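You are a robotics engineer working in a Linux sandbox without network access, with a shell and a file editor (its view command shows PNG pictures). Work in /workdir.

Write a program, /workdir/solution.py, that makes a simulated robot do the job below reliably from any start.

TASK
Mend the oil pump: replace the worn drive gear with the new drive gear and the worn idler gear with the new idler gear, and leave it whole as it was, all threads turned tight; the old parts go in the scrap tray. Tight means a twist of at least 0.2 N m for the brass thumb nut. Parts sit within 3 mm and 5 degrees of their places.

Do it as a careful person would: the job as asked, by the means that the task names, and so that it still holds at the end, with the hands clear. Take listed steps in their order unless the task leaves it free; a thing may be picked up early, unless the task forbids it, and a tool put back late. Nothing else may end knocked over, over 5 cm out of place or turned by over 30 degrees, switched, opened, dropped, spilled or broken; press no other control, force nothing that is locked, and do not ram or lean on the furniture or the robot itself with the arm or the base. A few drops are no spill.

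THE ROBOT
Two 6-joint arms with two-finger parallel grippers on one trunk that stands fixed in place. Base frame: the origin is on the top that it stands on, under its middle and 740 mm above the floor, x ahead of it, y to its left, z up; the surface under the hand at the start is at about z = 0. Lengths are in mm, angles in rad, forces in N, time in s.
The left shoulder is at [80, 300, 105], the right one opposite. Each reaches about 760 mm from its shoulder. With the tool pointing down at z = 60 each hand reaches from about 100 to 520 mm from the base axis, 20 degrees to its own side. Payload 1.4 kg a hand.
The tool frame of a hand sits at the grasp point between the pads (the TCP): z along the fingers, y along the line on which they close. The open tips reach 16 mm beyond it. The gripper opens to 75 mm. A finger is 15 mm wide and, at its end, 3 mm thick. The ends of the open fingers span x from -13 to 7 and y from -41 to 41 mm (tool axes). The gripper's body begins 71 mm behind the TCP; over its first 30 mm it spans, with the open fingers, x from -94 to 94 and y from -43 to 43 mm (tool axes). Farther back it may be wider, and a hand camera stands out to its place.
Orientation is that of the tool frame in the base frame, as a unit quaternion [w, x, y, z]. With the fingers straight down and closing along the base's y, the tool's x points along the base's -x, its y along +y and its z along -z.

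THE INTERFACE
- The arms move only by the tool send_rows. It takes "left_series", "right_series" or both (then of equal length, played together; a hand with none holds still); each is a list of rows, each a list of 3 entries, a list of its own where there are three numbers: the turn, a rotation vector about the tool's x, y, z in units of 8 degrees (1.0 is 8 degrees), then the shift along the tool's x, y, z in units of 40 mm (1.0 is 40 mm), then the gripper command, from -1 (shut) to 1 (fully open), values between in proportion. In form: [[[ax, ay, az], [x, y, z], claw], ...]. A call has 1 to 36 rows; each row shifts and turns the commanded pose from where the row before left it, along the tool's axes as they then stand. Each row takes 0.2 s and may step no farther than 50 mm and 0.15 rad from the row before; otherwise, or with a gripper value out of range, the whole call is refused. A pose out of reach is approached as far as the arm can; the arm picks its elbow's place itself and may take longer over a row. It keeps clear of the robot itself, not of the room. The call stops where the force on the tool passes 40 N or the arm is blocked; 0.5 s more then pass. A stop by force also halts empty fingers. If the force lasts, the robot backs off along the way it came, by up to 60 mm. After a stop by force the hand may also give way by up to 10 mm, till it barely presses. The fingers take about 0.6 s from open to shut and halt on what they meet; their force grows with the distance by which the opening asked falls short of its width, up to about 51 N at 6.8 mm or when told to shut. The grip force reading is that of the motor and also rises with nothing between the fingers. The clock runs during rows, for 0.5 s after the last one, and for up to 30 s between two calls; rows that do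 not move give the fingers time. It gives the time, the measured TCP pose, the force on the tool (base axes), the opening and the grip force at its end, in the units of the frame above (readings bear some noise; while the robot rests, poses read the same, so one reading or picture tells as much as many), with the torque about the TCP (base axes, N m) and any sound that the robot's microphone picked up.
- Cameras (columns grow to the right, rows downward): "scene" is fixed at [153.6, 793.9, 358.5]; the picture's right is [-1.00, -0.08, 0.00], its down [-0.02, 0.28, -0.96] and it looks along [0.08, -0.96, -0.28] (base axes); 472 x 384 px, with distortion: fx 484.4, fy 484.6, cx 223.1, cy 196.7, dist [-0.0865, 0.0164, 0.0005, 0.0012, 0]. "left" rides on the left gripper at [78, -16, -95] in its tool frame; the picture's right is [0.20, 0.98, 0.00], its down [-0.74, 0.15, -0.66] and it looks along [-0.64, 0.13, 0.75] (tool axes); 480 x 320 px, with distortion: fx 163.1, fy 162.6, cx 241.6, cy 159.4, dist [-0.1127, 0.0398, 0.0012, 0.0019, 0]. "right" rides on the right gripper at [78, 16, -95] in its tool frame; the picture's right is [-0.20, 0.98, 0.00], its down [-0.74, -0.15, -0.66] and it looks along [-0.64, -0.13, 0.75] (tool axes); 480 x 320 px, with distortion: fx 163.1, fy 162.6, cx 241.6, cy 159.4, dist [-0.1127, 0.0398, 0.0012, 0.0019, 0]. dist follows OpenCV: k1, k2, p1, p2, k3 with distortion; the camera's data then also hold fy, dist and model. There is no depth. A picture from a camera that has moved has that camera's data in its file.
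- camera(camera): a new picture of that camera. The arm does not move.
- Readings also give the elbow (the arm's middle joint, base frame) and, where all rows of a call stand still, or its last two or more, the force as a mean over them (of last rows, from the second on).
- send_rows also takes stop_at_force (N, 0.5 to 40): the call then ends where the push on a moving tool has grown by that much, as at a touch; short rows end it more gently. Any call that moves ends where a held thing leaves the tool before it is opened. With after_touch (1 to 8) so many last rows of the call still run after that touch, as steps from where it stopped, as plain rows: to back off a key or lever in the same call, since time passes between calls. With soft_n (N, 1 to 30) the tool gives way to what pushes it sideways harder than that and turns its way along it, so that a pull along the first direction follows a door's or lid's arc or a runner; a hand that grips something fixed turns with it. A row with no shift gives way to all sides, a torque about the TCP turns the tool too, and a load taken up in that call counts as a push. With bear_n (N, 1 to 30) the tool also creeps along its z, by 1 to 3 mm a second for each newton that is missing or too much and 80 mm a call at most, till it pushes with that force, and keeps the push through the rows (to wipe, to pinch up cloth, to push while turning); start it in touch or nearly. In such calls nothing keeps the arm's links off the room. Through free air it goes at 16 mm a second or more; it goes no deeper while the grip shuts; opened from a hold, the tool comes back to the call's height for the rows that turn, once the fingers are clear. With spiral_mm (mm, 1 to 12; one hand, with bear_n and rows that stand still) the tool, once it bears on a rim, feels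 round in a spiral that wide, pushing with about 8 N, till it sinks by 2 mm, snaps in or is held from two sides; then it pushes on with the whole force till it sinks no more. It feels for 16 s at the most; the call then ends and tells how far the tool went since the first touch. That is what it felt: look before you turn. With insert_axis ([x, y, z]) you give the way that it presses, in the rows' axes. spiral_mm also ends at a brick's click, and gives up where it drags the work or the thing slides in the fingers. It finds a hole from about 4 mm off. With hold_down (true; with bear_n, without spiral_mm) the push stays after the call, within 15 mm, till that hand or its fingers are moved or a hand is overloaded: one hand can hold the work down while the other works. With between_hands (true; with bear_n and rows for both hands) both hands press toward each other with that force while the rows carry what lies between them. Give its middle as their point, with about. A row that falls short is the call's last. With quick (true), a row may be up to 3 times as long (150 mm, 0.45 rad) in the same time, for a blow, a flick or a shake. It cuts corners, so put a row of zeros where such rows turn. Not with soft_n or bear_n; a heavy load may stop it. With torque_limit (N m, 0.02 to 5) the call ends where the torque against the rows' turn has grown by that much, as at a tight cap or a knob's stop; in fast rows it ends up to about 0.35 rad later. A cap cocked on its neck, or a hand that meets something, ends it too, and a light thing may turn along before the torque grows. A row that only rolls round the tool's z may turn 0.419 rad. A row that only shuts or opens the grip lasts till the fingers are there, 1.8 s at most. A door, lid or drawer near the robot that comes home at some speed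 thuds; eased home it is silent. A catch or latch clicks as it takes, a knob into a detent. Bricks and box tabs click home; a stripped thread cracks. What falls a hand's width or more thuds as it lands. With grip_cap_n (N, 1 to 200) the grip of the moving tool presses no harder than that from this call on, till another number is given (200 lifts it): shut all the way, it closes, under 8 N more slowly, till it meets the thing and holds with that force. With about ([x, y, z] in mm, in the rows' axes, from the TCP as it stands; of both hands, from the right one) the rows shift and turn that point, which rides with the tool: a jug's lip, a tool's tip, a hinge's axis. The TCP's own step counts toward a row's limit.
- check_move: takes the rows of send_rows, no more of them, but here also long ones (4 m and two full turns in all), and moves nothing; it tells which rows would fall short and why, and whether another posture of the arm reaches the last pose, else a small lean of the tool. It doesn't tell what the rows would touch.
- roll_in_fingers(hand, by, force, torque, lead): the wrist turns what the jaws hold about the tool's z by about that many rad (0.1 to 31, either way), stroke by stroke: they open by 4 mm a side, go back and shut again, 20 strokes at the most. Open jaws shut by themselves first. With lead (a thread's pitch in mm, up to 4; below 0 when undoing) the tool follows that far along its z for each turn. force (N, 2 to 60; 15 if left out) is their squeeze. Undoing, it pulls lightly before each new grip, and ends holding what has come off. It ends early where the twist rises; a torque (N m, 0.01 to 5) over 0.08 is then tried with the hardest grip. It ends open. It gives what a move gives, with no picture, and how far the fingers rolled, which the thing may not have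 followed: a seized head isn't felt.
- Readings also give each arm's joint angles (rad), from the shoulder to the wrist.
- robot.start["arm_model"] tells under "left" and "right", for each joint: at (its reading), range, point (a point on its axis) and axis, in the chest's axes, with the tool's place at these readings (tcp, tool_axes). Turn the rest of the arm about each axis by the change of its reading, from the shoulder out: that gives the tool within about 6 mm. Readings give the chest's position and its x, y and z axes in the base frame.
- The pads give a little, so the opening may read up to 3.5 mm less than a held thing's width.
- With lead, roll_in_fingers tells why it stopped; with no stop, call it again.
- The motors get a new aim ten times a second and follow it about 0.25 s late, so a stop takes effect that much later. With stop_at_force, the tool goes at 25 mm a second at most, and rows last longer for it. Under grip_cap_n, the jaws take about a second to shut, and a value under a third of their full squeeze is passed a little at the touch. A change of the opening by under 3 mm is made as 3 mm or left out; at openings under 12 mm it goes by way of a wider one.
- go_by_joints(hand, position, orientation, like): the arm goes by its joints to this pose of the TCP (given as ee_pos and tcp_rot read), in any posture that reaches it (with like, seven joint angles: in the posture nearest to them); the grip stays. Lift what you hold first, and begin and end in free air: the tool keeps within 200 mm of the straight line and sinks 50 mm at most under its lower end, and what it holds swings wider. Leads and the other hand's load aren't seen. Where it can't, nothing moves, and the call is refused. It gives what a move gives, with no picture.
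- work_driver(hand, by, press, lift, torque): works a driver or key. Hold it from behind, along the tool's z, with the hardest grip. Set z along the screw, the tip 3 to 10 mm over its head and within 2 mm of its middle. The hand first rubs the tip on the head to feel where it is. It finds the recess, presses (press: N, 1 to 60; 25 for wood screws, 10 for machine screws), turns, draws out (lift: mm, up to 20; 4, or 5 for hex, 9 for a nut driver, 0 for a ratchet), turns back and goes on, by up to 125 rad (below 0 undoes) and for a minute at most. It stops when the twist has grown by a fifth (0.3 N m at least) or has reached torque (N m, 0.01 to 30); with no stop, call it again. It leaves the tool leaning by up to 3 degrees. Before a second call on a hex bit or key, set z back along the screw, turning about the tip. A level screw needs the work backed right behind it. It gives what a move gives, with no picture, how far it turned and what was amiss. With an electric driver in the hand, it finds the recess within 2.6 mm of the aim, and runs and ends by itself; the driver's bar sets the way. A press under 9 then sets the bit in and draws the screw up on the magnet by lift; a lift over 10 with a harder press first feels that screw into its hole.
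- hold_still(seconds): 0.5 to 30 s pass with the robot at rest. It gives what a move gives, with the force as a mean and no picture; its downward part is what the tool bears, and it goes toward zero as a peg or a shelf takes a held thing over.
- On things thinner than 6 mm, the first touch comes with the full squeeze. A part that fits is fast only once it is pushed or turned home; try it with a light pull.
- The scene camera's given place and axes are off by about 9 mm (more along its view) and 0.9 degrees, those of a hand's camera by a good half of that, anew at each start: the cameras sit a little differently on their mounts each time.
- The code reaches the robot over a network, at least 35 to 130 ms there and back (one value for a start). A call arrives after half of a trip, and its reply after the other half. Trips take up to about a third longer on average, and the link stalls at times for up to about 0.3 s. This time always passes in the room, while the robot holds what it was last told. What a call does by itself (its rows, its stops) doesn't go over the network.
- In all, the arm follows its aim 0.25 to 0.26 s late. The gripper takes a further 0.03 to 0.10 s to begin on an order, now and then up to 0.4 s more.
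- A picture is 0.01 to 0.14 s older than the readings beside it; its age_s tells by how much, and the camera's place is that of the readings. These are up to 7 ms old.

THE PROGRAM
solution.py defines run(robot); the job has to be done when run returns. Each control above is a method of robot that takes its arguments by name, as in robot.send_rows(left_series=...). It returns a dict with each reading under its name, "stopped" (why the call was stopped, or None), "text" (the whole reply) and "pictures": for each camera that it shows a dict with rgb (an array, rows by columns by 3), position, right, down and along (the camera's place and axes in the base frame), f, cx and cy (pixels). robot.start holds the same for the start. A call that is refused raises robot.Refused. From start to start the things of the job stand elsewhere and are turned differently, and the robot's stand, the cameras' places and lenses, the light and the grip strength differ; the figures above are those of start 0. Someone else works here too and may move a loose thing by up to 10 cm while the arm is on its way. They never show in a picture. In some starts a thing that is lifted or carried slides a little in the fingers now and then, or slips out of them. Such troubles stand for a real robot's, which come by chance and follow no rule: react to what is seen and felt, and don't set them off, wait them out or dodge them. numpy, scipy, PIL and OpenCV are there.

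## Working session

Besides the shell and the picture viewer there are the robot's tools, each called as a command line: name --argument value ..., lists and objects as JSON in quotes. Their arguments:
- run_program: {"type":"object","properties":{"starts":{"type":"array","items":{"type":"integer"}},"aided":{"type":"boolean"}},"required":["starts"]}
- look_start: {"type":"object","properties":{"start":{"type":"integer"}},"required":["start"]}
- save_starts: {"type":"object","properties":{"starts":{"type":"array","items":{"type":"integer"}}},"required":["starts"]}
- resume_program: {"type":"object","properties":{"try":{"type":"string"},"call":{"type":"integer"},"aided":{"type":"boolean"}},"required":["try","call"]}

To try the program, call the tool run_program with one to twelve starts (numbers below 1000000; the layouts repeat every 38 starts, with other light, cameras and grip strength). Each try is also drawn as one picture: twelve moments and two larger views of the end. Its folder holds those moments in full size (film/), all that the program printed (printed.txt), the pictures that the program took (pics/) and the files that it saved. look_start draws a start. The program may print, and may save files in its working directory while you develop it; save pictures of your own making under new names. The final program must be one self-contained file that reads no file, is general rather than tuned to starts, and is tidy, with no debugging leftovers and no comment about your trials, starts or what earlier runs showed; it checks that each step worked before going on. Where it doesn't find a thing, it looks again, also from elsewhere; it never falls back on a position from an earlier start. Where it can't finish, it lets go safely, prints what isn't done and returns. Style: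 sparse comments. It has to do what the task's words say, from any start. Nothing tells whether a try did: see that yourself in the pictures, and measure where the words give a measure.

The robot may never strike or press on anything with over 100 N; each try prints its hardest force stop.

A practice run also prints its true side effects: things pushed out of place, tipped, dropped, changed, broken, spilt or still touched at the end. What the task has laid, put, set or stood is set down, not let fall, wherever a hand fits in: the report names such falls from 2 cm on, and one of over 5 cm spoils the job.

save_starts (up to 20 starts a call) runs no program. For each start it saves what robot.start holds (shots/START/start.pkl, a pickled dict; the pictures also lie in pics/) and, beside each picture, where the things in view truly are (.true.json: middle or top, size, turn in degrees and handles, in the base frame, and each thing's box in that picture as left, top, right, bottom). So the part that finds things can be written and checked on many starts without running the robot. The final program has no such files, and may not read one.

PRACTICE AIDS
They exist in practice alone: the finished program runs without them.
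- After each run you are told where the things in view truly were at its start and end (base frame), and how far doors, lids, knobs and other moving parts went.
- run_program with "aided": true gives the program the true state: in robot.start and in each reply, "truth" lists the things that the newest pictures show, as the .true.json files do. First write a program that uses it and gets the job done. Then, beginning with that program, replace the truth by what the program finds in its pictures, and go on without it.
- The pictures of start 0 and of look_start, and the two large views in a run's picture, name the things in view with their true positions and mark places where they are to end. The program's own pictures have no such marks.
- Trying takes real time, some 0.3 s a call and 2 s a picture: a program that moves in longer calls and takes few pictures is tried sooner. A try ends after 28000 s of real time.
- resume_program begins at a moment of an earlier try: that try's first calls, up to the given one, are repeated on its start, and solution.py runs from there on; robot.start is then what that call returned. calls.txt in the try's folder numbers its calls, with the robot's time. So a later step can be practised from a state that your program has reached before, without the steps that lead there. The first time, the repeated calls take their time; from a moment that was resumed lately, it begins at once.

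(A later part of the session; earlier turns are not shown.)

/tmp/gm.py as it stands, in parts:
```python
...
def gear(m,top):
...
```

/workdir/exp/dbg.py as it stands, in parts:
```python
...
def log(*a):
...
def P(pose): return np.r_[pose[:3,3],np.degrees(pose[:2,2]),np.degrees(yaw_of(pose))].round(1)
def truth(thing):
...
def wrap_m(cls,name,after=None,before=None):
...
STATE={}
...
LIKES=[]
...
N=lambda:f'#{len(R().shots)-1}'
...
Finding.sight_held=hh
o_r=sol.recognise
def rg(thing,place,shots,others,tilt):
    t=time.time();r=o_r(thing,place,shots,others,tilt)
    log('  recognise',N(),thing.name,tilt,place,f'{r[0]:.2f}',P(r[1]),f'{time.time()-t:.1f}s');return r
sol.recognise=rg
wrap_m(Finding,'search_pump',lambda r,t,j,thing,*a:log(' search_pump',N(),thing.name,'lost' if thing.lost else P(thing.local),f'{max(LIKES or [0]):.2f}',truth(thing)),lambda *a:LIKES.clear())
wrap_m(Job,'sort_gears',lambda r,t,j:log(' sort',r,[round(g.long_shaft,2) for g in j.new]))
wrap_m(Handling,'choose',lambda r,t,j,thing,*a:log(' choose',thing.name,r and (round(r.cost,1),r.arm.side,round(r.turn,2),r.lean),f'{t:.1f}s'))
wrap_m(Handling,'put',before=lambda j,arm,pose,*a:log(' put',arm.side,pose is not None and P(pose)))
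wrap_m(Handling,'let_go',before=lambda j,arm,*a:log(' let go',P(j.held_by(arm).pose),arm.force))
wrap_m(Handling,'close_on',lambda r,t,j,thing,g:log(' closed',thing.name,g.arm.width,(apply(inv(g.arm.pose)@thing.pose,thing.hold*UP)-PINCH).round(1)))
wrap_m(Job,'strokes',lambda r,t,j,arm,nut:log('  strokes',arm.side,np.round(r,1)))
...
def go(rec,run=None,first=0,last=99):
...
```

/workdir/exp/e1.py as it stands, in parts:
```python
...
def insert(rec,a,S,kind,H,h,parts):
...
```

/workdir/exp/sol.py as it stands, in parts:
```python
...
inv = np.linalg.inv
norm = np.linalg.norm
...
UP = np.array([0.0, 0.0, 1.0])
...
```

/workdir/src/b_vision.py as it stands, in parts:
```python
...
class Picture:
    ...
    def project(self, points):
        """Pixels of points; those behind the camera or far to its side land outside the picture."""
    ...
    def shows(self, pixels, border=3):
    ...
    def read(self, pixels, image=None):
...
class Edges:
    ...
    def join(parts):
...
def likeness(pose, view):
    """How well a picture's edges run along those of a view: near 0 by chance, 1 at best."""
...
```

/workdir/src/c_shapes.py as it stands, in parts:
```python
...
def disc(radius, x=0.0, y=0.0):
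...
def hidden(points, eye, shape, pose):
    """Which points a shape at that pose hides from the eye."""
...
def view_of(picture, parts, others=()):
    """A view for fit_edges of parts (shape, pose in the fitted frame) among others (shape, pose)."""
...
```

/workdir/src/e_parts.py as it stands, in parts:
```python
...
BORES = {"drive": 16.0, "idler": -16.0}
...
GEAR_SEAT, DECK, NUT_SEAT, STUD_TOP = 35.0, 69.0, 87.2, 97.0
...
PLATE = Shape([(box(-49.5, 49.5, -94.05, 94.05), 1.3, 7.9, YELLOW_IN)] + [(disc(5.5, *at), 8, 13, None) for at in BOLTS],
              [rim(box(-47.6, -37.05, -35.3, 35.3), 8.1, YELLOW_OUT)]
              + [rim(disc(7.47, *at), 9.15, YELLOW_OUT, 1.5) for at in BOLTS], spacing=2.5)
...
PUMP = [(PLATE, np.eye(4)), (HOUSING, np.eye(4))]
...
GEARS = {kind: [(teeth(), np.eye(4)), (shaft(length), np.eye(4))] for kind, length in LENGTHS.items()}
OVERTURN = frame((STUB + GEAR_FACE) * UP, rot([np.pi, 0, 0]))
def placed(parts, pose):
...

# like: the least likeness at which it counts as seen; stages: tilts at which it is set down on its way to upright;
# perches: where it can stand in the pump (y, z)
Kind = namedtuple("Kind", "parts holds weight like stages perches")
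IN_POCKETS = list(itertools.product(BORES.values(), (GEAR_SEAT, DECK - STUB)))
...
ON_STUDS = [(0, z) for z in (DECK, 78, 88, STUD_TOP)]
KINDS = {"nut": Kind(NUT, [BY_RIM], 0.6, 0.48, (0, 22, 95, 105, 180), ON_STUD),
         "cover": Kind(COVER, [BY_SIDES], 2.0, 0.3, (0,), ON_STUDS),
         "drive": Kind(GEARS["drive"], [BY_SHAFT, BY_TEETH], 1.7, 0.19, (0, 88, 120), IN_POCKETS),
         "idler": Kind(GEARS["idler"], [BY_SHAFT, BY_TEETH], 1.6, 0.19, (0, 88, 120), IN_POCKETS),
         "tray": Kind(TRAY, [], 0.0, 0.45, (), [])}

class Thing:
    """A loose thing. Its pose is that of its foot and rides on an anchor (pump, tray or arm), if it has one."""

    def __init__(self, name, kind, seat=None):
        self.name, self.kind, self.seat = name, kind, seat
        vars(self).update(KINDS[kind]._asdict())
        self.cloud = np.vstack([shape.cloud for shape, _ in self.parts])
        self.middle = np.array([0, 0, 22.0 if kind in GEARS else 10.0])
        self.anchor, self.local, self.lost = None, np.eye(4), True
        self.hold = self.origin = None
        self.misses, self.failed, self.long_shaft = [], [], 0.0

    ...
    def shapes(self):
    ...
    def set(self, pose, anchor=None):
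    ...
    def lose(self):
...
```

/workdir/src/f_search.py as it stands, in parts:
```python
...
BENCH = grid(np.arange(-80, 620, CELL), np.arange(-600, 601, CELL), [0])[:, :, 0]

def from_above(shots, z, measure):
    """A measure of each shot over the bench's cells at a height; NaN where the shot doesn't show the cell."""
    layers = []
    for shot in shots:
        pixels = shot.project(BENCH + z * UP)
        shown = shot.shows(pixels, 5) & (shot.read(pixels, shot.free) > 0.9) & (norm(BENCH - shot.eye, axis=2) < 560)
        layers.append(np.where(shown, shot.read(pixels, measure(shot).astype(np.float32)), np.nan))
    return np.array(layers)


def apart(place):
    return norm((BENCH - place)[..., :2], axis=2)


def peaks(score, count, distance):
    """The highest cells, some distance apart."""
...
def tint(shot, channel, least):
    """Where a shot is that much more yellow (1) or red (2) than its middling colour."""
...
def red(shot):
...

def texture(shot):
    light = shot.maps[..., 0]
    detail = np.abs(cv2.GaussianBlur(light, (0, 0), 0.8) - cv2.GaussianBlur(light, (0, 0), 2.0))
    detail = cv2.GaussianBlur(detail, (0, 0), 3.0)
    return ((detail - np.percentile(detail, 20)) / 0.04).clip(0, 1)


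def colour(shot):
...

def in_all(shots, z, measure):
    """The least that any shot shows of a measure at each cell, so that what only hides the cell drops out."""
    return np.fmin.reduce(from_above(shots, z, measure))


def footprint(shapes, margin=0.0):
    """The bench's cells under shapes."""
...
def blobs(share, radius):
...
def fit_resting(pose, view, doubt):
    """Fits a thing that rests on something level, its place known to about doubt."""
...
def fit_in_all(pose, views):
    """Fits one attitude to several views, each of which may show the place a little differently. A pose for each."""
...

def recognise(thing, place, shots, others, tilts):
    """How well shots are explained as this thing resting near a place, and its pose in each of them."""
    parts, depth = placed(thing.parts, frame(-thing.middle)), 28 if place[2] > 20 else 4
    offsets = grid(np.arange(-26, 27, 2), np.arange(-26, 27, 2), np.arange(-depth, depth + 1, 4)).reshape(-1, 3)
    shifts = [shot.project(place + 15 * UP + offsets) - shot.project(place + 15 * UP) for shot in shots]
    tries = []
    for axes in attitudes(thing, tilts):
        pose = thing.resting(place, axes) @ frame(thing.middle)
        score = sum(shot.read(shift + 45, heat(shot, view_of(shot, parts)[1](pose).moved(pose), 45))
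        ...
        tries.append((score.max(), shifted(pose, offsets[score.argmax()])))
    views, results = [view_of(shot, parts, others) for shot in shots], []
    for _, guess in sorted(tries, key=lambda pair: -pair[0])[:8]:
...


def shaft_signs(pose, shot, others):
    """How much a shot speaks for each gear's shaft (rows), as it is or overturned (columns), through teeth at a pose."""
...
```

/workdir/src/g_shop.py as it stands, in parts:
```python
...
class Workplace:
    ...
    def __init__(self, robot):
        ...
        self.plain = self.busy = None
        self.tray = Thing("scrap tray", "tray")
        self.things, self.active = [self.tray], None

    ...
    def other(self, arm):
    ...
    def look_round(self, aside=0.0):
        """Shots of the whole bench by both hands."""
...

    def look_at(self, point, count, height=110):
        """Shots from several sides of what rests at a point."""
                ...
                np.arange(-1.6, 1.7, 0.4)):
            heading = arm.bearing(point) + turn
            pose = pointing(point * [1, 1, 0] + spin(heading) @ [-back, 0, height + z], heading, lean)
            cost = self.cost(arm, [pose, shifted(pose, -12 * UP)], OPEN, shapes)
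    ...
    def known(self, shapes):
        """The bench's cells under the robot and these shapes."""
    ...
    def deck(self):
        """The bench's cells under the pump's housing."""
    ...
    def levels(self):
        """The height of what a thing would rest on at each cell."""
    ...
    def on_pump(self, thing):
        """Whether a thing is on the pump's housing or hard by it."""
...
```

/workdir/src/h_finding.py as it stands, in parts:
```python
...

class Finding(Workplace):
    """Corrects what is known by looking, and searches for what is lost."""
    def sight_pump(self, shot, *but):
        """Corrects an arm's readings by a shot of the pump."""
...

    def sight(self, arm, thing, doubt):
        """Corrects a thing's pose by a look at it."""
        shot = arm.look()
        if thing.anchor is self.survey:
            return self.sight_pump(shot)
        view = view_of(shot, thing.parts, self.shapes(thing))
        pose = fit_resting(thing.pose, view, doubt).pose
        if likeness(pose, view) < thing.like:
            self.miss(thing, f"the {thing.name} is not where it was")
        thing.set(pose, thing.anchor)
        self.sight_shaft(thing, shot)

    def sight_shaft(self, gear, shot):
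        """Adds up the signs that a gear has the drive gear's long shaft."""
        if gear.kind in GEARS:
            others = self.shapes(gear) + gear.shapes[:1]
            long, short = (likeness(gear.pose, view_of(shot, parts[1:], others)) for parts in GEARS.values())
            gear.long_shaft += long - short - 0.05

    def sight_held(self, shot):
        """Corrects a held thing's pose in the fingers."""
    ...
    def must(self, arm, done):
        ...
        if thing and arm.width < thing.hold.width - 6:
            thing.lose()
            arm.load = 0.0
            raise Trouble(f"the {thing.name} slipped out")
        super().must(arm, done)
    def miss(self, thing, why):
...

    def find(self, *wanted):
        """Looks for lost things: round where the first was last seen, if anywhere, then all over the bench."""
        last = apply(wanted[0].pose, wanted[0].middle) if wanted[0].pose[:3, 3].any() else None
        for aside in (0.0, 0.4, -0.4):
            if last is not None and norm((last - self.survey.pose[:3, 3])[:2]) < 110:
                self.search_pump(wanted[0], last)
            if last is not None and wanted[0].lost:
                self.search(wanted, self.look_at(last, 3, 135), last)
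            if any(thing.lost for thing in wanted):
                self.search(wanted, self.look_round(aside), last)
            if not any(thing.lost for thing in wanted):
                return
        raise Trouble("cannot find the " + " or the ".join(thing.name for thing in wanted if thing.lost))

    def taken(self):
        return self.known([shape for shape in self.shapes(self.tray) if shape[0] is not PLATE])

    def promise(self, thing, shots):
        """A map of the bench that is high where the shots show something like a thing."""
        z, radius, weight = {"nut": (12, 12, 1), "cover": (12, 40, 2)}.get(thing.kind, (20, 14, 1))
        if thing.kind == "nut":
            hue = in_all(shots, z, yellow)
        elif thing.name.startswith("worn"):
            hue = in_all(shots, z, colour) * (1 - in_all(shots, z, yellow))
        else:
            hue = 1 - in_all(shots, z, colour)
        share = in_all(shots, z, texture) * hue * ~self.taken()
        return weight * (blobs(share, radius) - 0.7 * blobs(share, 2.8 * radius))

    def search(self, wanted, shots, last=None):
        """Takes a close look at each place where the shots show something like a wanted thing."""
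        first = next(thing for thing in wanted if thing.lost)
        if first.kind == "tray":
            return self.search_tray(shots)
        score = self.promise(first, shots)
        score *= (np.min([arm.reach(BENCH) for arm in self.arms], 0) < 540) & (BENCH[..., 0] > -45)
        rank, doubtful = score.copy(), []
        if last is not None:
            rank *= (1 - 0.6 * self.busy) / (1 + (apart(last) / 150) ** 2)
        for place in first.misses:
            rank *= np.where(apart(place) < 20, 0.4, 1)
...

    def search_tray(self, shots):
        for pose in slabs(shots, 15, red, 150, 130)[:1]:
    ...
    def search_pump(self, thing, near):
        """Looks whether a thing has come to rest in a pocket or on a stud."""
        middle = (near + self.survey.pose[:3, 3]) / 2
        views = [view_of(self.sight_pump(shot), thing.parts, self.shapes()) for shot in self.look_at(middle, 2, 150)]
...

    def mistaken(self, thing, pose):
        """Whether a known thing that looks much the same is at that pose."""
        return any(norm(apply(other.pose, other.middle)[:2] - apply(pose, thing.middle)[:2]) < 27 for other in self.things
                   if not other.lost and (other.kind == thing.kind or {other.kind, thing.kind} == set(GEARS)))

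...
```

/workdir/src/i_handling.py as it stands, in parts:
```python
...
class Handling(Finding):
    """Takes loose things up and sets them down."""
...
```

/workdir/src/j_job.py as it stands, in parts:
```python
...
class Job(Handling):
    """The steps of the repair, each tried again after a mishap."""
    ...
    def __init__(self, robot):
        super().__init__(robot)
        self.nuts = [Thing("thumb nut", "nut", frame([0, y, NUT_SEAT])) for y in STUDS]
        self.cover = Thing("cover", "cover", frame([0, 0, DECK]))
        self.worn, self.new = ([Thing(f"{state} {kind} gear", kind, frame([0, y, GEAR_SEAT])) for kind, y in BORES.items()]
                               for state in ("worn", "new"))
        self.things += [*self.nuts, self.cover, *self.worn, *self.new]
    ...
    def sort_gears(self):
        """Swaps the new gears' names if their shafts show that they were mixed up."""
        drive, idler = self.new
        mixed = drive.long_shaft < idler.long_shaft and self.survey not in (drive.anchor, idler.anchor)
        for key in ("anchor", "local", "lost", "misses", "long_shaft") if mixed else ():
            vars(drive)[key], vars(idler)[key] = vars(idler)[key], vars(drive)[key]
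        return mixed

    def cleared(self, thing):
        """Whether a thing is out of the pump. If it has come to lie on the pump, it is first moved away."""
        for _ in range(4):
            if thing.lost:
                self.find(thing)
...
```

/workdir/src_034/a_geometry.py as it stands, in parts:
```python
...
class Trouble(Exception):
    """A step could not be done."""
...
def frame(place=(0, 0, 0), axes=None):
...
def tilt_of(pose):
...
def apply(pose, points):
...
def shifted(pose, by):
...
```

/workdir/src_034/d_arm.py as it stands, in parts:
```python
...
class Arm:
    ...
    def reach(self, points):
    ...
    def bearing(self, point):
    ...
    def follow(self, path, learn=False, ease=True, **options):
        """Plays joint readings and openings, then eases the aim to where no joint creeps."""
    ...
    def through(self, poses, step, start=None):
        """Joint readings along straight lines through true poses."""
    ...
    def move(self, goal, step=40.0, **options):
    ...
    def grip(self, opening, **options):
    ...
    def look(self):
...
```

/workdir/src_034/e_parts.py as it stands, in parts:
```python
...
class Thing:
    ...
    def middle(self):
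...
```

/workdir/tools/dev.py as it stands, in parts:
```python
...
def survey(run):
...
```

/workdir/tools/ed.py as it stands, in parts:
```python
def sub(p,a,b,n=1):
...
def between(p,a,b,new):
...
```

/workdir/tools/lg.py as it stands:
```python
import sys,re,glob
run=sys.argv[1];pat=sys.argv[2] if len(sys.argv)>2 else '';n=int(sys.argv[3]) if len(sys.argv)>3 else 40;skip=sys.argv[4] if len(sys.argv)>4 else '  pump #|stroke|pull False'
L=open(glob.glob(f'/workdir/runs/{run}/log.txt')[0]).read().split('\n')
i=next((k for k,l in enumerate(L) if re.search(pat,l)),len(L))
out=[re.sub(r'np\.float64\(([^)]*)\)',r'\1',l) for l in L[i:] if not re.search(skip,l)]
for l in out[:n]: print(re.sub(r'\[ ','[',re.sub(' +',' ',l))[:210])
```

```bash
cd /workdir && python3 - <<'E'
import sys;sys.path.insert(0,'tools')
from ed import *
p='src/f_search.py'
between(p,'def from_above(','def apart','''def from_above(shots, z, measure, screens=()):
    """A measure of each shot over the bench's cells at a height; NaN where the shot doesn't show the cell."""
    layers, points = [], BENCH + np.multiply.outer(z, UP)
    for shot in shots:
        pixels = shot.project(points)
        shown = shot.shows(pixels, 5) & (shot.read(pixels, shot.free) > 0.9) & (norm(BENCH - shot.eye, axis=2) < 560)
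        for screen in screens:
            shown[shown] = ~hidden(points[shown], shot.eye, *screen)
        layers.append(np.where(shown, shot.read(pixels, measure(shot).astype(np.float32)), np.nan))
    return np.array(layers)


''')
sub(p,'''def texture(shot):''','''def rusty(shot):
    return tint(shot, 2, 0.17) * (1 - tint(shot, 1, 0.75)) * (1 - red(shot))


def grey(shot):
    return 1 - colour(shot)


def texture(shot):''')
sub(p,'''def in_all(shots, z, measure):''','''def in_all(*sources):''')
sub(p,"from_above(shots, z, measure))","from_above(*sources))")
p='src/e_parts.py'
sub(p,'''    def __init__(self, name, kind, seat=None):
        self.name, self.kind, self.seat = name, kind, seat''','''    def __init__(self, name, kind, hue, seat=None):
        self.name, self.kind, self.hue, self.seat = name, kind, hue, seat''')
sub(p,"self.misses, self.failed, self.long_shaft = [], [], 0.0","self.misses, self.failed, self.signs = [], [], np.zeros((2, 2))")
sub('src/g_shop.py','Thing("scrap tray", "tray")','Thing("scrap tray", "tray", red)')
p='src/h_finding.py'
between(p,'    def sight(self, arm','    def sight_held','''    def sight(self, arm, thing, doubt):
        """Corrects a thing's pose by a look at it."""
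        shot = arm.look()
        if thing.anchor is self.survey or self.on_pump(thing):
            self.sight_pump(shot)
        if thing.anchor is self.survey:
            return
        view = view_of(shot, thing.parts, self.shapes(thing))
        pose = fit_resting(thing.pose, view, doubt).pose
        if likeness(pose, view) < thing.like:
            self.miss(thing, f"the {thing.name} is not where it was")
        thing.set(pose, thing.anchor)
        if thing.kind in GEARS:
            thing.signs += shaft_signs(pose, shot, self.shapes(thing))
            if thing.signs[:, 1].max() > thing.signs[:, 0].max() + 0.3:
                self.miss(thing, f"the {thing.name} is the other way round")

''')
between(p,'    def find(self','    def search_tray','''    def find(self, *wanted):
        """Looks for lost things: round where the first was last seen, if anywhere, then all over the bench."""
        last = wanted[0].place * [1, 1, 0] if wanted[0].pose[:3, 3].any() else None
        for aside in (0.0, 0.4, -0.4):
            if last is not None and self.was_over_pump(wanted[0]):
                self.search_pump(wanted[0], last)
            if last is not None and wanted[0].lost:
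                self.search(wanted, self.look_at(last, 4, 150, aside), last)
            if any(thing.lost for thing in wanted):
                self.search(wanted, self.look_round(aside), last)
            if not any(thing.lost for thing in wanted):
                return
        raise Trouble("cannot find the " + " or the ".join(thing.name for thing in wanted if thing.lost))

    def was_over_pump(self, thing):
        return norm((thing.place - self.survey.pose[:3, 3])[:2]) < 130 and thing.place[2] > 45

    def alike(self, thing):
        """The other things, not lost, that look much the same."""
        return [other for other in self.things if other.hue is thing.hue and other is not thing and not other.lost
                and (other.kind in GEARS) == (thing.kind in GEARS)]

    def taken(self, thing):
        """The bench's cells at which there is no need to look for a thing."""
        taken = self.known([shape for shape in self.shapes(self.tray) if shape[0] is not PLATE])
        return taken & ~(self.deck() & self.was_over_pump(thing)) | footprint(
            [shape for other in self.alike(thing) for shape in other.shapes if other.anchor is not self.survey])

    def promise(self, thing, shots):
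        """A map of the bench that is high where the shots show something like a thing."""
        radius, weight = {"nut": (12, 1), "cover": (40, 2)}.get(thing.kind, (14, 1))
        z, housing = self.levels() + thing.middle[2], placed(PUMP[1:], self.survey.pose)
        hue = 1 - in_all(shots, z, colour, housing) if thing.hue is grey else in_all(shots, z, thing.hue, housing)
        share = in_all(shots, z, texture, housing) * hue * ~self.taken(thing)
        return weight * (blobs(share, radius) - 0.7 * blobs(share, 2.8 * radius))

    def search(self, wanted, shots, last=None):
        """Takes a close look at each place where the shots show something like a wanted thing."""
        first = next(thing for thing in wanted if thing.lost)
        if first.kind == "tray":
            return self.search_tray(shots)
        score = self.promise(first, shots)
        score *= (np.min([arm.reach(BENCH) for arm in self.arms], 0) < 540) & (BENCH[..., 0] > -45)
        rank, finds = score.copy(), []
        if last is not None:
            rank *= (1 - 0.6 * self.busy * ~self.deck()) / (1 + (apart(last) / 150) ** 2)
        for place in first.misses:
            rank *= np.where(apart(place) < 20, 0.4, 1)
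        for cell in peaks(rank, 5, 40):
            missing = [thing for thing in wanted if thing.lost]
            if missing and score[cell] > 0.1 and not self.taken(missing[0])[cell]:
                first.misses.append(BENCH[cell])
                finds += self.identify(missing, BENCH[cell] + self.levels()[cell] * UP)
                self.accept(finds, SURE)
        self.accept(finds, 0.0)

    def identify(self, wanted, place):
        """What a close look at a place may show: (likeness to spare, thing, pose, signs of its shaft)."""
        thing, shots, others, finds = wanted[0], self.look_at(place, 3), self.shapes(), []
        if len(shots) < 2:
            return finds
        for shot in shots if norm((place - self.survey.pose[:3, 3])[:2]) < 110 else ():
            self.sight_pump(shot)
        score = self.promise(thing, shots) * (apart(place) < 35)
        cell, = peaks(score, 1, 0)
        for tilts in ([0], thing.tilts) if score[cell] > 0.05 else ():
            poses = recognise(thing, BENCH[cell] + self.levels()[cell] * UP, shots, others, tilts)
            finds += [judge(each, poses, shots, others) for each in wanted]
            if max(row[0] for row in finds) > SURE:
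                break
        return finds

    def accept(self, finds, least):
        for spare, thing, pose, signs in sorted(finds, key=lambda row: -row[0]):
            if spare > least and thing.lost and not self.mistaken(thing, pose):
                inside = not self.tray.lost and (
                    np.abs(apply(inv(self.tray.pose) @ pose, thing.middle) - 15 * UP) < (62, 52, 25)).all()
                thing.set(pose, self.tray if inside else None)
                thing.signs, thing.misses = signs, thing.misses[:-1]

''')
between(p,'    def mistaken(',None,'''    def mistaken(self, thing, pose):
        """Whether a known thing that looks much the same is at that pose."""
        return any(norm((other.place - apply(pose, thing.middle)) * [1, 1, 0.8]) < 24 for other in self.alike(thing))
''')
sub(p,'''class Finding(Workplace):''','''SURE = 0.08


class Finding(Workplace):''')
sub(p,'''        thing.lose()
        thing.misses.append(thing.place)
''','''        thing.lose()
''')
sub(p,"middle = (near + self.survey.pose[:3, 3]) / 2","middle = (near + self.survey.pose[:3, 3]) / 2 + DECK * UP")
p='src/f_search.py'
sub(p,'''    """How well shots are explained as this thing resting near a place, and its pose in each of them."""''','''    """The poses, one for each shot, at which this thing resting near a place explains the shots best."""''')
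between(p,'''    views, results = [view_of(shot, parts, others) for shot in shots], []''','def shaft_signs','''    views = [view_of(shot, parts, others) for shot in shots]
    fits = [fit_in_all(guess, views) for _, guess in sorted(tries, key=lambda pair: -pair[0])[:8]]
    return [pose @ frame(-thing.middle) for pose in max(fits, key=lambda poses: joint_likeness(poses, views))]


''')
sub(p,'''def recognise(''','''def joint_likeness(poses, views):
    split = norm(np.ptp([pose[:2, 3] for pose in poses], axis=0))
    return np.mean(list(map(likeness, poses, views))) - 0.01 * max(split - 14, 0)


def recognise(''')
s=open(p).read()+'''

def judge(thing, poses, shots, others):
    """How sure it is that the shots show a thing at these poses: (likeness to spare, thing, pose, signs of its shaft)."""
    signs, doubt = np.zeros((2, 2)), 0.0
    if thing.kind in GEARS:
        signs = sum(shaft_signs(pose, shot, others) for pose, shot in zip(poses, shots))
        if signs[:, 1].max() > signs[:, 0].max() + 0.1:
            poses, signs = [pose @ OVERTURN for pose in poses], signs[:, ::-1]
        doubt = min(signs.max() - signs[list(GEARS).index(thing.kind), 0], 0.1)
    core = np.c_[disc(9)[::4], np.full(12, thing.middle[2])]
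    hue = np.mean([shot.read(shot.project(apply(pose, core)), thing.hue(shot)) for pose, shot in zip(poses, shots)])
    doubt += 0.1 * (poses[0][2, 2] < 0.99) + 0.5 * max(0.7 - hue, 0)
    like = joint_likeness(poses, [view_of(shot, thing.parts, others) for shot in shots])
    return like - thing.like - 0.02 - doubt, thing, poses[-1], signs
'''
open(p,'w').write(s)
p='src/e_parts.py'
sub(p,'''# like: the least likeness at which it counts as seen; stages: tilts at which it is set down on its way to upright;
# perches: where it can stand in the pump (y, z)
Kind = namedtuple("Kind", "parts holds weight like stages perches")''','''# like: the least likeness at which it counts as seen; tilts: those at which it is looked for;
# stages: tilts at which it is set down on its way to upright; perches: where it can stand in the pump (y, z)
Kind = namedtuple("Kind", "parts holds weight like tilts stages perches")
ANY_TILT = range(15, 181, 15)''')
sub(p,"0.6, 0.48, (0, 22","0.6, 0.48, ANY_TILT, (0, 22")
sub(p,"2.0, 0.3, (0,)","2.0, 0.3, (20, 40, 180), (0,)")
sub(p,"0.19, (0, 88, 120)","0.19, ANY_TILT, (0, 88, 120)",0)
sub(p,"0.45, (), [])","0.45, (), (), [])")
p='src/g_shop.py'
sub(p,"def look_at(self, point, count, height=110):","def look_at(self, point, count, height=110, aside=0.0):")
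sub(p,"heading = arm.bearing(point) + turn\n","heading = arm.bearing(point) + turn + aside / 2\n")
p='src/j_job.py'
sub(p,'Thing("thumb nut", "nut", frame','Thing("thumb nut", "nut", yellow, frame')
sub(p,'Thing("cover", "cover", frame','Thing("cover", "cover", grey, frame')
sub(p,'''        self.worn, self.new = ([Thing(f"{state} {kind} gear", kind, frame([0, y, GEAR_SEAT])) for kind, y in BORES.items()]
                               for state in ("worn", "new"))''','''        self.worn, self.new = ([Thing(f"{state} {kind} gear", kind, hue, frame([0, y, GEAR_SEAT]))
                                for kind, y in BORES.items()] for state, hue in (("worn", rusty), ("new", grey)))''')
between(p,'        drive, idler = self.new\n','    def cleared','''        drive, idler = self.new
        long = [gear.signs[0].max() - gear.signs[1].max() for gear in self.new]
        mixed = long[0] < max(long[1], -0.1) and self.survey not in (drive.anchor, idler.anchor)
        if mixed:
            for key in ("anchor", "local", "lost", "hold", "origin"):
                vars(drive)[key], vars(idler)[key] = vars(idler)[key], vars(drive)[key]
            drive.signs, idler.signs = np.zeros((2, 2, 2))
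        return mixed

''')
# dev logging
p='exp/dbg.py'
between(p,'o_r=sol.recognise','wrap_m(Finding,\'search_pump\'','''o_r=sol.recognise
def rg(thing,place,shots,others,tilts):
    t=time.time();r=o_r(thing,place,shots,others,tilts);STATE['rec']=(place,len(tilts),f'{time.time()-t:.1f}s');return r
sol.recognise=rg
o_j=sol.judge
def jg(thing,poses,shots,others):
    LIKES.clear();r=o_j(thing,poses,shots,others)
    log('  judge',N(),thing.name,*STATE['rec'],f'spare {r[0]:.2f}',np.round(LIKES,2),apply(r[2],thing.middle).round(0),'tilt',round(np.degrees(tilt_of(r[2]))),r[3].ravel() if thing.kind in GEARS else '');return r
sol.judge=jg
wrap_m(Finding,'find',lambda r,t,j,*w:log(' FOUND',[(x.name,x.place.round(0),round(np.degrees(tilt_of(x.pose))),type(x.anchor).__name__,truth(x)) for x in w]))
''')
sub(p,"[round(g.long_shaft,2) for g in j.new]","[g.signs.ravel() for g in j.new]")
sub(p,"r and (round(r.cost,1),r.arm.side,round(r.turn,2),r.lean)","r and (r.arm.side,round(r.turn,2),r.lean,tuple(r.hold))")
sub(p,"thing.hold*UP","g.hold.height*UP")
sub(p,"pose is not None and P(pose)","pose is not None and (P(pose),round(np.degrees(tilt_of(pose))))")
E
cat > exp/y.py <<'E'
from dbg import *
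Job.TRIES=6
DROPS={}
rng=np.random.default_rng()
o_lift=Handling.lift
def lift(j,arm,thing,height):
    """Test bed: lets a lifted thing fall once per step."""
    from_pump=thing.anchor is j.survey
    o_lift(j,arm,thing,height)
    key=STATE['k']
    if key in DROPS or thing.tilted or rng.random()>(0.3 if thing.kind=='cover' and not from_pump else 0.8): return
    DROPS[key]=1
    a=rng.uniform(0,6.28);r=rng.uniform(0,45) if from_pump else rng.uniform(0,30)
    z=(rng.uniform(108,118) if from_pump else rng.uniform(60,100))-thing.pose[2,3]
    up=shifted(arm.pose,max(z,0)*UP);side=np.array([np.cos(a),np.sin(a),0])
    arm.move(up,20)
    path=arm.through([shifted(up,side*r)],15);last=arm.through([shifted(up,side*(r+20))],10,path[-1])
    arm.opening=0.0
    arm.follow(path,ease=False)
    arm.opening=min(thing.hold.width+20,75)
    arm.follow(last,ease=False)
    arm.move(shifted(arm.pose,25*UP),20)
    arm.grip(0.0)
    log('DROP',thing.name,P(thing.pose))
    j.must(arm,True)
Handling.lift=lift
@guarded
def run(rec): go(rec)
E
python3 tools/build.py y && python3 -c "
import sys;sys.path.insert(0,'exp');import dbg"; awk 'length>122' src/*.py | wc -l
```

```text
2
```

run_program --starts '[12]' --aided true

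```text
start 12: the program ran to its end; ended at 1157 s after 469 calls; force stops 0; side effects: none; picture: runs/035_start12/film.png
truly, at the start (base frame, mm): new drive gear middle [125.0, 30.0, 19.0], turned 7.0 degrees; new idler gear middle [112.0, -80.0, 25.0], turned -165.0 degrees; pump cover middle [170.0, -100.0, 79.0], turned -90.0 degrees; brass thumb nut middle [170.0, -38.0, 95.0], turned -90.0 degrees; brass thumb nut middle [170.0, -162.0, 95.0], turned -90.0 degrees; worn drive gear middle [170.0, -84.0, 69.0], turned -90.0 degrees; scrap tray top [228.0, -403.0, 4.0], turned -69.0 degrees; scrap tray middle [228.0, -403.0, 15.0], turned -69.0 degrees; leaflet middle [411.0, -69.0, 133.0], turned -87.0 degrees
truly, at the end (base frame, mm): new drive gear middle [125.0, 30.0, 19.0], turned 7.0 degrees; new idler gear middle [112.0, -80.0, 25.0], turned -165.0 degrees; pump cover middle [170.0, -100.0, 79.0], turned -90.0 degrees; brass thumb nut middle [198.0, -46.0, 16.0], turned 37.0 degrees; brass thumb nut middle [170.0, -162.0, 95.0], turned -90.0 degrees; worn drive gear middle [170.0, -84.0, 69.0], turned -90.0 degrees; scrap tray top [228.0, -403.0, 4.0], turned -69.0 degrees; scrap tray middle [228.0, -403.0, 15.0], turned -69.0 degrees; exhaust valve box middle [-90.0, -500.0, 14.0], turned -96.0 degrees; leaflet middle [411.0, -69.0, 133.0], turned -87.0 degrees
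/workdir/exp/sol.py:1096: RuntimeWarning: overflow encountered in multiply
  return CELL * cv2.distanceTransform((~taken).astype(np.uint8), cv2.DIST_L2, 5)
Trying to unscrew a thumb nut: the thumb nut slipped out
Trying to unscrew a thumb nut: the thumb nut is not where it was
Trying to unscrew a thumb nut: the thumb nut is not where it was
Trying to unscrew a thumb nut: the thumb nut is not where it was
Trying to unscrew a thumb nut: the thumb nut is not where it was
Trying to unscrew a thumb nut: the thumb nut is not where it was
Not done: unscrew a thumb nut; unscrew a thumb nut; take the cover off; scrap the worn drive gear; scrap the worn idler gear; fit the new drive gear; fit the new idler gear; put the cover on; screw a thumb nut tight; screw a thumb nut tight
sim 1157.1 calls 469 pics 146 cpu 230
```

```bash
cd /workdir && wc -l src/*.py && python3 tools/lg.py 035_start12 DROP 80
```

```text
  104 src/a_geometry.py
  230 src/b_vision.py
  183 src/c_shapes.py
  340 src/d_arm.py
  133 src/e_parts.py
  236 src/f_search.py
  178 src/g_shop.py
  165 src/h_finding.py
  197 src/i_handling.py
  352 src/j_job.py
 2118 total
[107 241] DROP thumb nut [197.5 -99.4 147.3 -1.4 -1.2 1.6]
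[107 241] PRINT Trying to unscrew a thumb nut: the thumb nut slipped out
[115 254] search_pump #30 thumb nut lost 0.42 T[198.0, -46.0] z8.0 y37.0 t180
[138 302] judge #37 thumb nut [204. -40. 8.] 1 0.1s spare 0.04 [0.5 0.64 0.48] [201. -45. 18.] tilt 0 
[138 302] judge #37 thumb nut [204. -40. 8.] 12 2.6s spare 0.06 [0.67 0.76 0.56] [200. -44. 13.] tilt 179 
[148 331] judge #40 thumb nut [176. -160. 83.] 1 0.1s spare 0.38 [0.87 0.86 0.91] [175. -159. 96.] tilt 1 
[148 331] FOUND [('thumb nut', array([200., -44., 13.]), 179, 'NoneType', 'T[198.0, -46.0] z8.0 y37.0 t180')]
[148 331] choose thumb nut None 1.7s
[148 331] choose thumb nut None 1.6s
[148 331] choose thumb nut None 1.6s
[148 331] choose thumb nut None 1.5s
[148 331] choose thumb nut ('right', 0.39, 0.0, (12.5, 27.0, 52.0)) 31.5s
[151 366] sight #41 thumb nut 0.00 [200.3 -43.5 23.5 0.5 -1.3 -140.2] d [0. 0. 0.] T[198.0, -46.0] z8.0 y37.0 t180
[151 366] PRINT Trying to unscrew a thumb nut: the thumb nut is not where it was
[174 413] judge #48 thumb nut [208. -48. 8.] 1 0.1s spare -0.22 [0.11 0.58 0.31] [202. -55. 19.] tilt 0 
[174 413] judge #48 thumb nut [208. -48. 8.] 12 2.7s spare -0.09 [0.68 0.58 0.36] [202. -51. 23.] tilt 165 
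[193 462] judge #54 thumb nut [136. -156. 8.] 1 0.1s spare -0.16 [0.32 0.35 0.36] [136. -177. 12.] tilt 1 
[193 462] judge #54 thumb nut [136. -156. 8.] 12 2.8s spare -0.16 [0.47 0.62 0.24] [136. -180. 11.] tilt 164 
[202 483] judge #57 thumb nut [144. -164. 8.] 1 0.1s spare -0.15 [0.36 0.36 0.34] [132. -177. 6.] tilt 1 
[202 483] judge #57 thumb nut [144. -164. 8.] 12 2.6s spare -0.21 [0.49 0.51 0.26] [132. -175. 15.] tilt 90 
[250 591] judge #75 thumb nut [204. -40. 8.] 1 0.1s spare -0.05 [0.15 0.67 0.54] [199. -43. 13.] tilt 1 
[250 591] judge #75 thumb nut [204. -40. 8.] 12 2.8s spare 0.02 [0.65 0.77 0.45] [201. -43. 14.] tilt 178 
[259 611] judge #78 thumb nut [192. -20. 8.] 1 0.1s spare -0.22 [0.4 0.5 0. ] [196. -42. 14.] tilt 0 
[259 611] judge #78 thumb nut [192. -20. 8.] 12 2.6s spare -0.23 [0.52 0.63 0. ] [198. -44. 13.] tilt 165 
[268 630] judge #81 thumb nut [204. -40. 8.] 1 0.1s spare 0.12 [0.68 0.43 0.76] [202. -43. 16.] tilt 0 
[268 630] FOUND [('thumb nut', array([202., -43., 16.]), 0, 'NoneType', 'T[198.0, -46.0] z8.0 y37.0 t180')]
[268 630] choose thumb nut ('left', 0.39, 0.0, (12.5, 27.0, 52.0)) 6.7s
[271 646] sight #82 thumb nut 0.00 [202.3 -43.6 6.3 0.1 0.4 0. ] d [0. 0. 0.] T[198.0, -46.0] z8.0 y37.0 t180
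[271 646] PRINT Trying to unscrew a thumb nut: the thumb nut is not where it was
[294 688] judge #89 thumb nut [204. -36. 8.] 1 0.1s spare 0.06 [0.43 0.66 0.57] [200. -43. 13.] tilt 0 
[294 688] judge #89 thumb nut [204. -36. 8.] 12 2.7s spare 0.02 [0.72 0.64 0.5 ] [199. -43. 15.] tilt 168 
[304 716] judge #92 thumb nut [212. -120. 8.] 1 0.1s spare -0.51 [0.11 -0.02 0. ] [212. -106. 14.] tilt 0 
[304 716] judge #92 thumb nut [212. -120. 8.] 12 2.8s spare -0.28 [0.49 0.47 0. ] [208. -110. 18.] tilt 75 
[313 740] judge #95 thumb nut [208. -52. 8.] 1 0.1s spare -0.18 [0.59 0. 0.45] [200. -40. 15.] tilt 1 
[313 740] judge #95 thumb nut [208. -52. 8.] 12 2.4s spare -0.12 [0.69 0.21 0.61] [201. -44. 15.] tilt 166 
[322 757] judge #98 thumb nut [208. -184. 8.] 1 0.1s spare -0.14 [0.36 0.37 0.36] [209. -183. 10.] tilt 1 
[322 757] judge #98 thumb nut [208. -184. 8.] 12 2.6s spare -0.15 [0.55 0.44 0.36] [211. -183. 12.] tilt 149 
[322 757] FOUND [('thumb nut', array([200., -43., 13.]), 0, 'NoneType', 'T[198.0, -46.0] z8.0 y37.0 t180')]
[322 757] choose thumb nut ('right', 0.39, 0.0, (12.5, 27.0, 52.0)) 27.5s
[325 792] sight #99 thumb nut 0.00 [199.6 -43.3 3.4 0.2 -0.2 -0. ] d [0. 0. 0.] T[198.0, -46.0] z8.0 y37.0 t180
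[325 792] PRINT Trying to unscrew a thumb nut: the thumb nut is not where it was
[357 858] judge #109 thumb nut [144. -164. 8.] 1 0.1s spare -0.20 [0.22 0.32 0.35] [137. -178. 10.] tilt 1 
[357 858] judge #109 thumb nut [144. -164. 8.] 12 2.5s spare -0.18 [0.37 0.42 0.46] [130. -176. 15.] tilt 121 
[366 877] judge #112 thumb nut [124. -44. 8.] 1 0.1s spare -0.41 [-0.11 0.16 0.21] [141. -52. 13.] tilt 0 
[366 877] judge #112 thumb nut [124. -44. 8.] 12 2.4s spare -0.16 [0.41 0.45 0.47] [137. -22. 10.] tilt 164 
[375 897] judge #115 thumb nut [204. -40. 8.] 1 0.1s spare -0.56 [0.12 0. 0.27] [196. -53. 16.] tilt 1 
[375 897] judge #115 thumb nut [204. -40. 8.] 12 2.3s spare -0.64 [0.17 0. 0.06] [178. -42. 20.] tilt 120 
[423 1006] judge #133 thumb nut [200. -36. 8.] 1 0.1s spare 0.08 [0.64 0.66 0.46] [199. -43. 14.] tilt 0 
[423 1006] FOUND [('thumb nut', array([199., -43., 14.]), 0, 'NoneType', 'T[198.0, -46.0] z8.0 y37.0 t180')]
[423 1006] choose thumb nut ('left', 0.39, 0.0, (12.5, 27.0, 52.0)) 14.1s
[426 1026] sight #134 thumb nut 0.00 [199.4 -42.7 3.6 0.4 -0. 0. ] d [0. 0. 0.] T[198.0, -46.0] z8.0 y37.0 t180
[426 1026] PRINT Trying to unscrew a thumb nut: the thumb nut is not where it was
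[451 1079] judge #141 thumb nut [212. -128. 8.] 1 0.1s spare -0.57 [0.01 -0.05 0. ] [214. -110. 14.] tilt 0 
[451 1079] judge #141 thumb nut [212. -128. 8.] 12 2.5s spare -0.33 [0.34 0.46 0. ] [210. -112. 18.] tilt 76 
[462 1107] judge #144 thumb nut [204. -40. 8.] 1 0.1s spare -0.08 [0.19 0.68 0.4 ] [201. -45. 17.] tilt 0 
[462 1107] judge #144 thumb nut [204. -40. 8.] 12 2.5s spare 0.13 [0.71 0.79 0.68] [201. -44. 14.] tilt 178 
[462 1107] FOUND [('thumb nut', array([201., -44., 14.]), 178, 'NoneType', 'T[198.0, -46.0] z8.0 y37.0 t180')]
[462 1107] choose thumb nut None 1.6s
[462 1107] choose thumb nut None 1.7s
[462 1107] choose thumb nut None 1.6s
[462 1107] choose thumb nut None 1.6s
[462 1107] choose thumb nut ('right', 0.39, 0.0, (12.5, 27.0, 52.0)) 30.1s
[466 1149] sight #145 thumb nut 0.00 [201.3 -44. 24. -0.1 -2. 174.3] d [0. 0. 0.] T[198.0, -46.0] z8.0 y37.0 t180
[466 1149] PRINT Trying to unscrew a thumb nut: the thumb nut is not where it was
[466 1149] STEP clear the hands
[469 1157] PRINT Not done: unscrew a thumb nut; unscrew a thumb nut; take the cover off; scrap the worn drive gear; scrap the worn idler gear; fit the new drive gear; fit the new idler gear; put the cover on; s
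```

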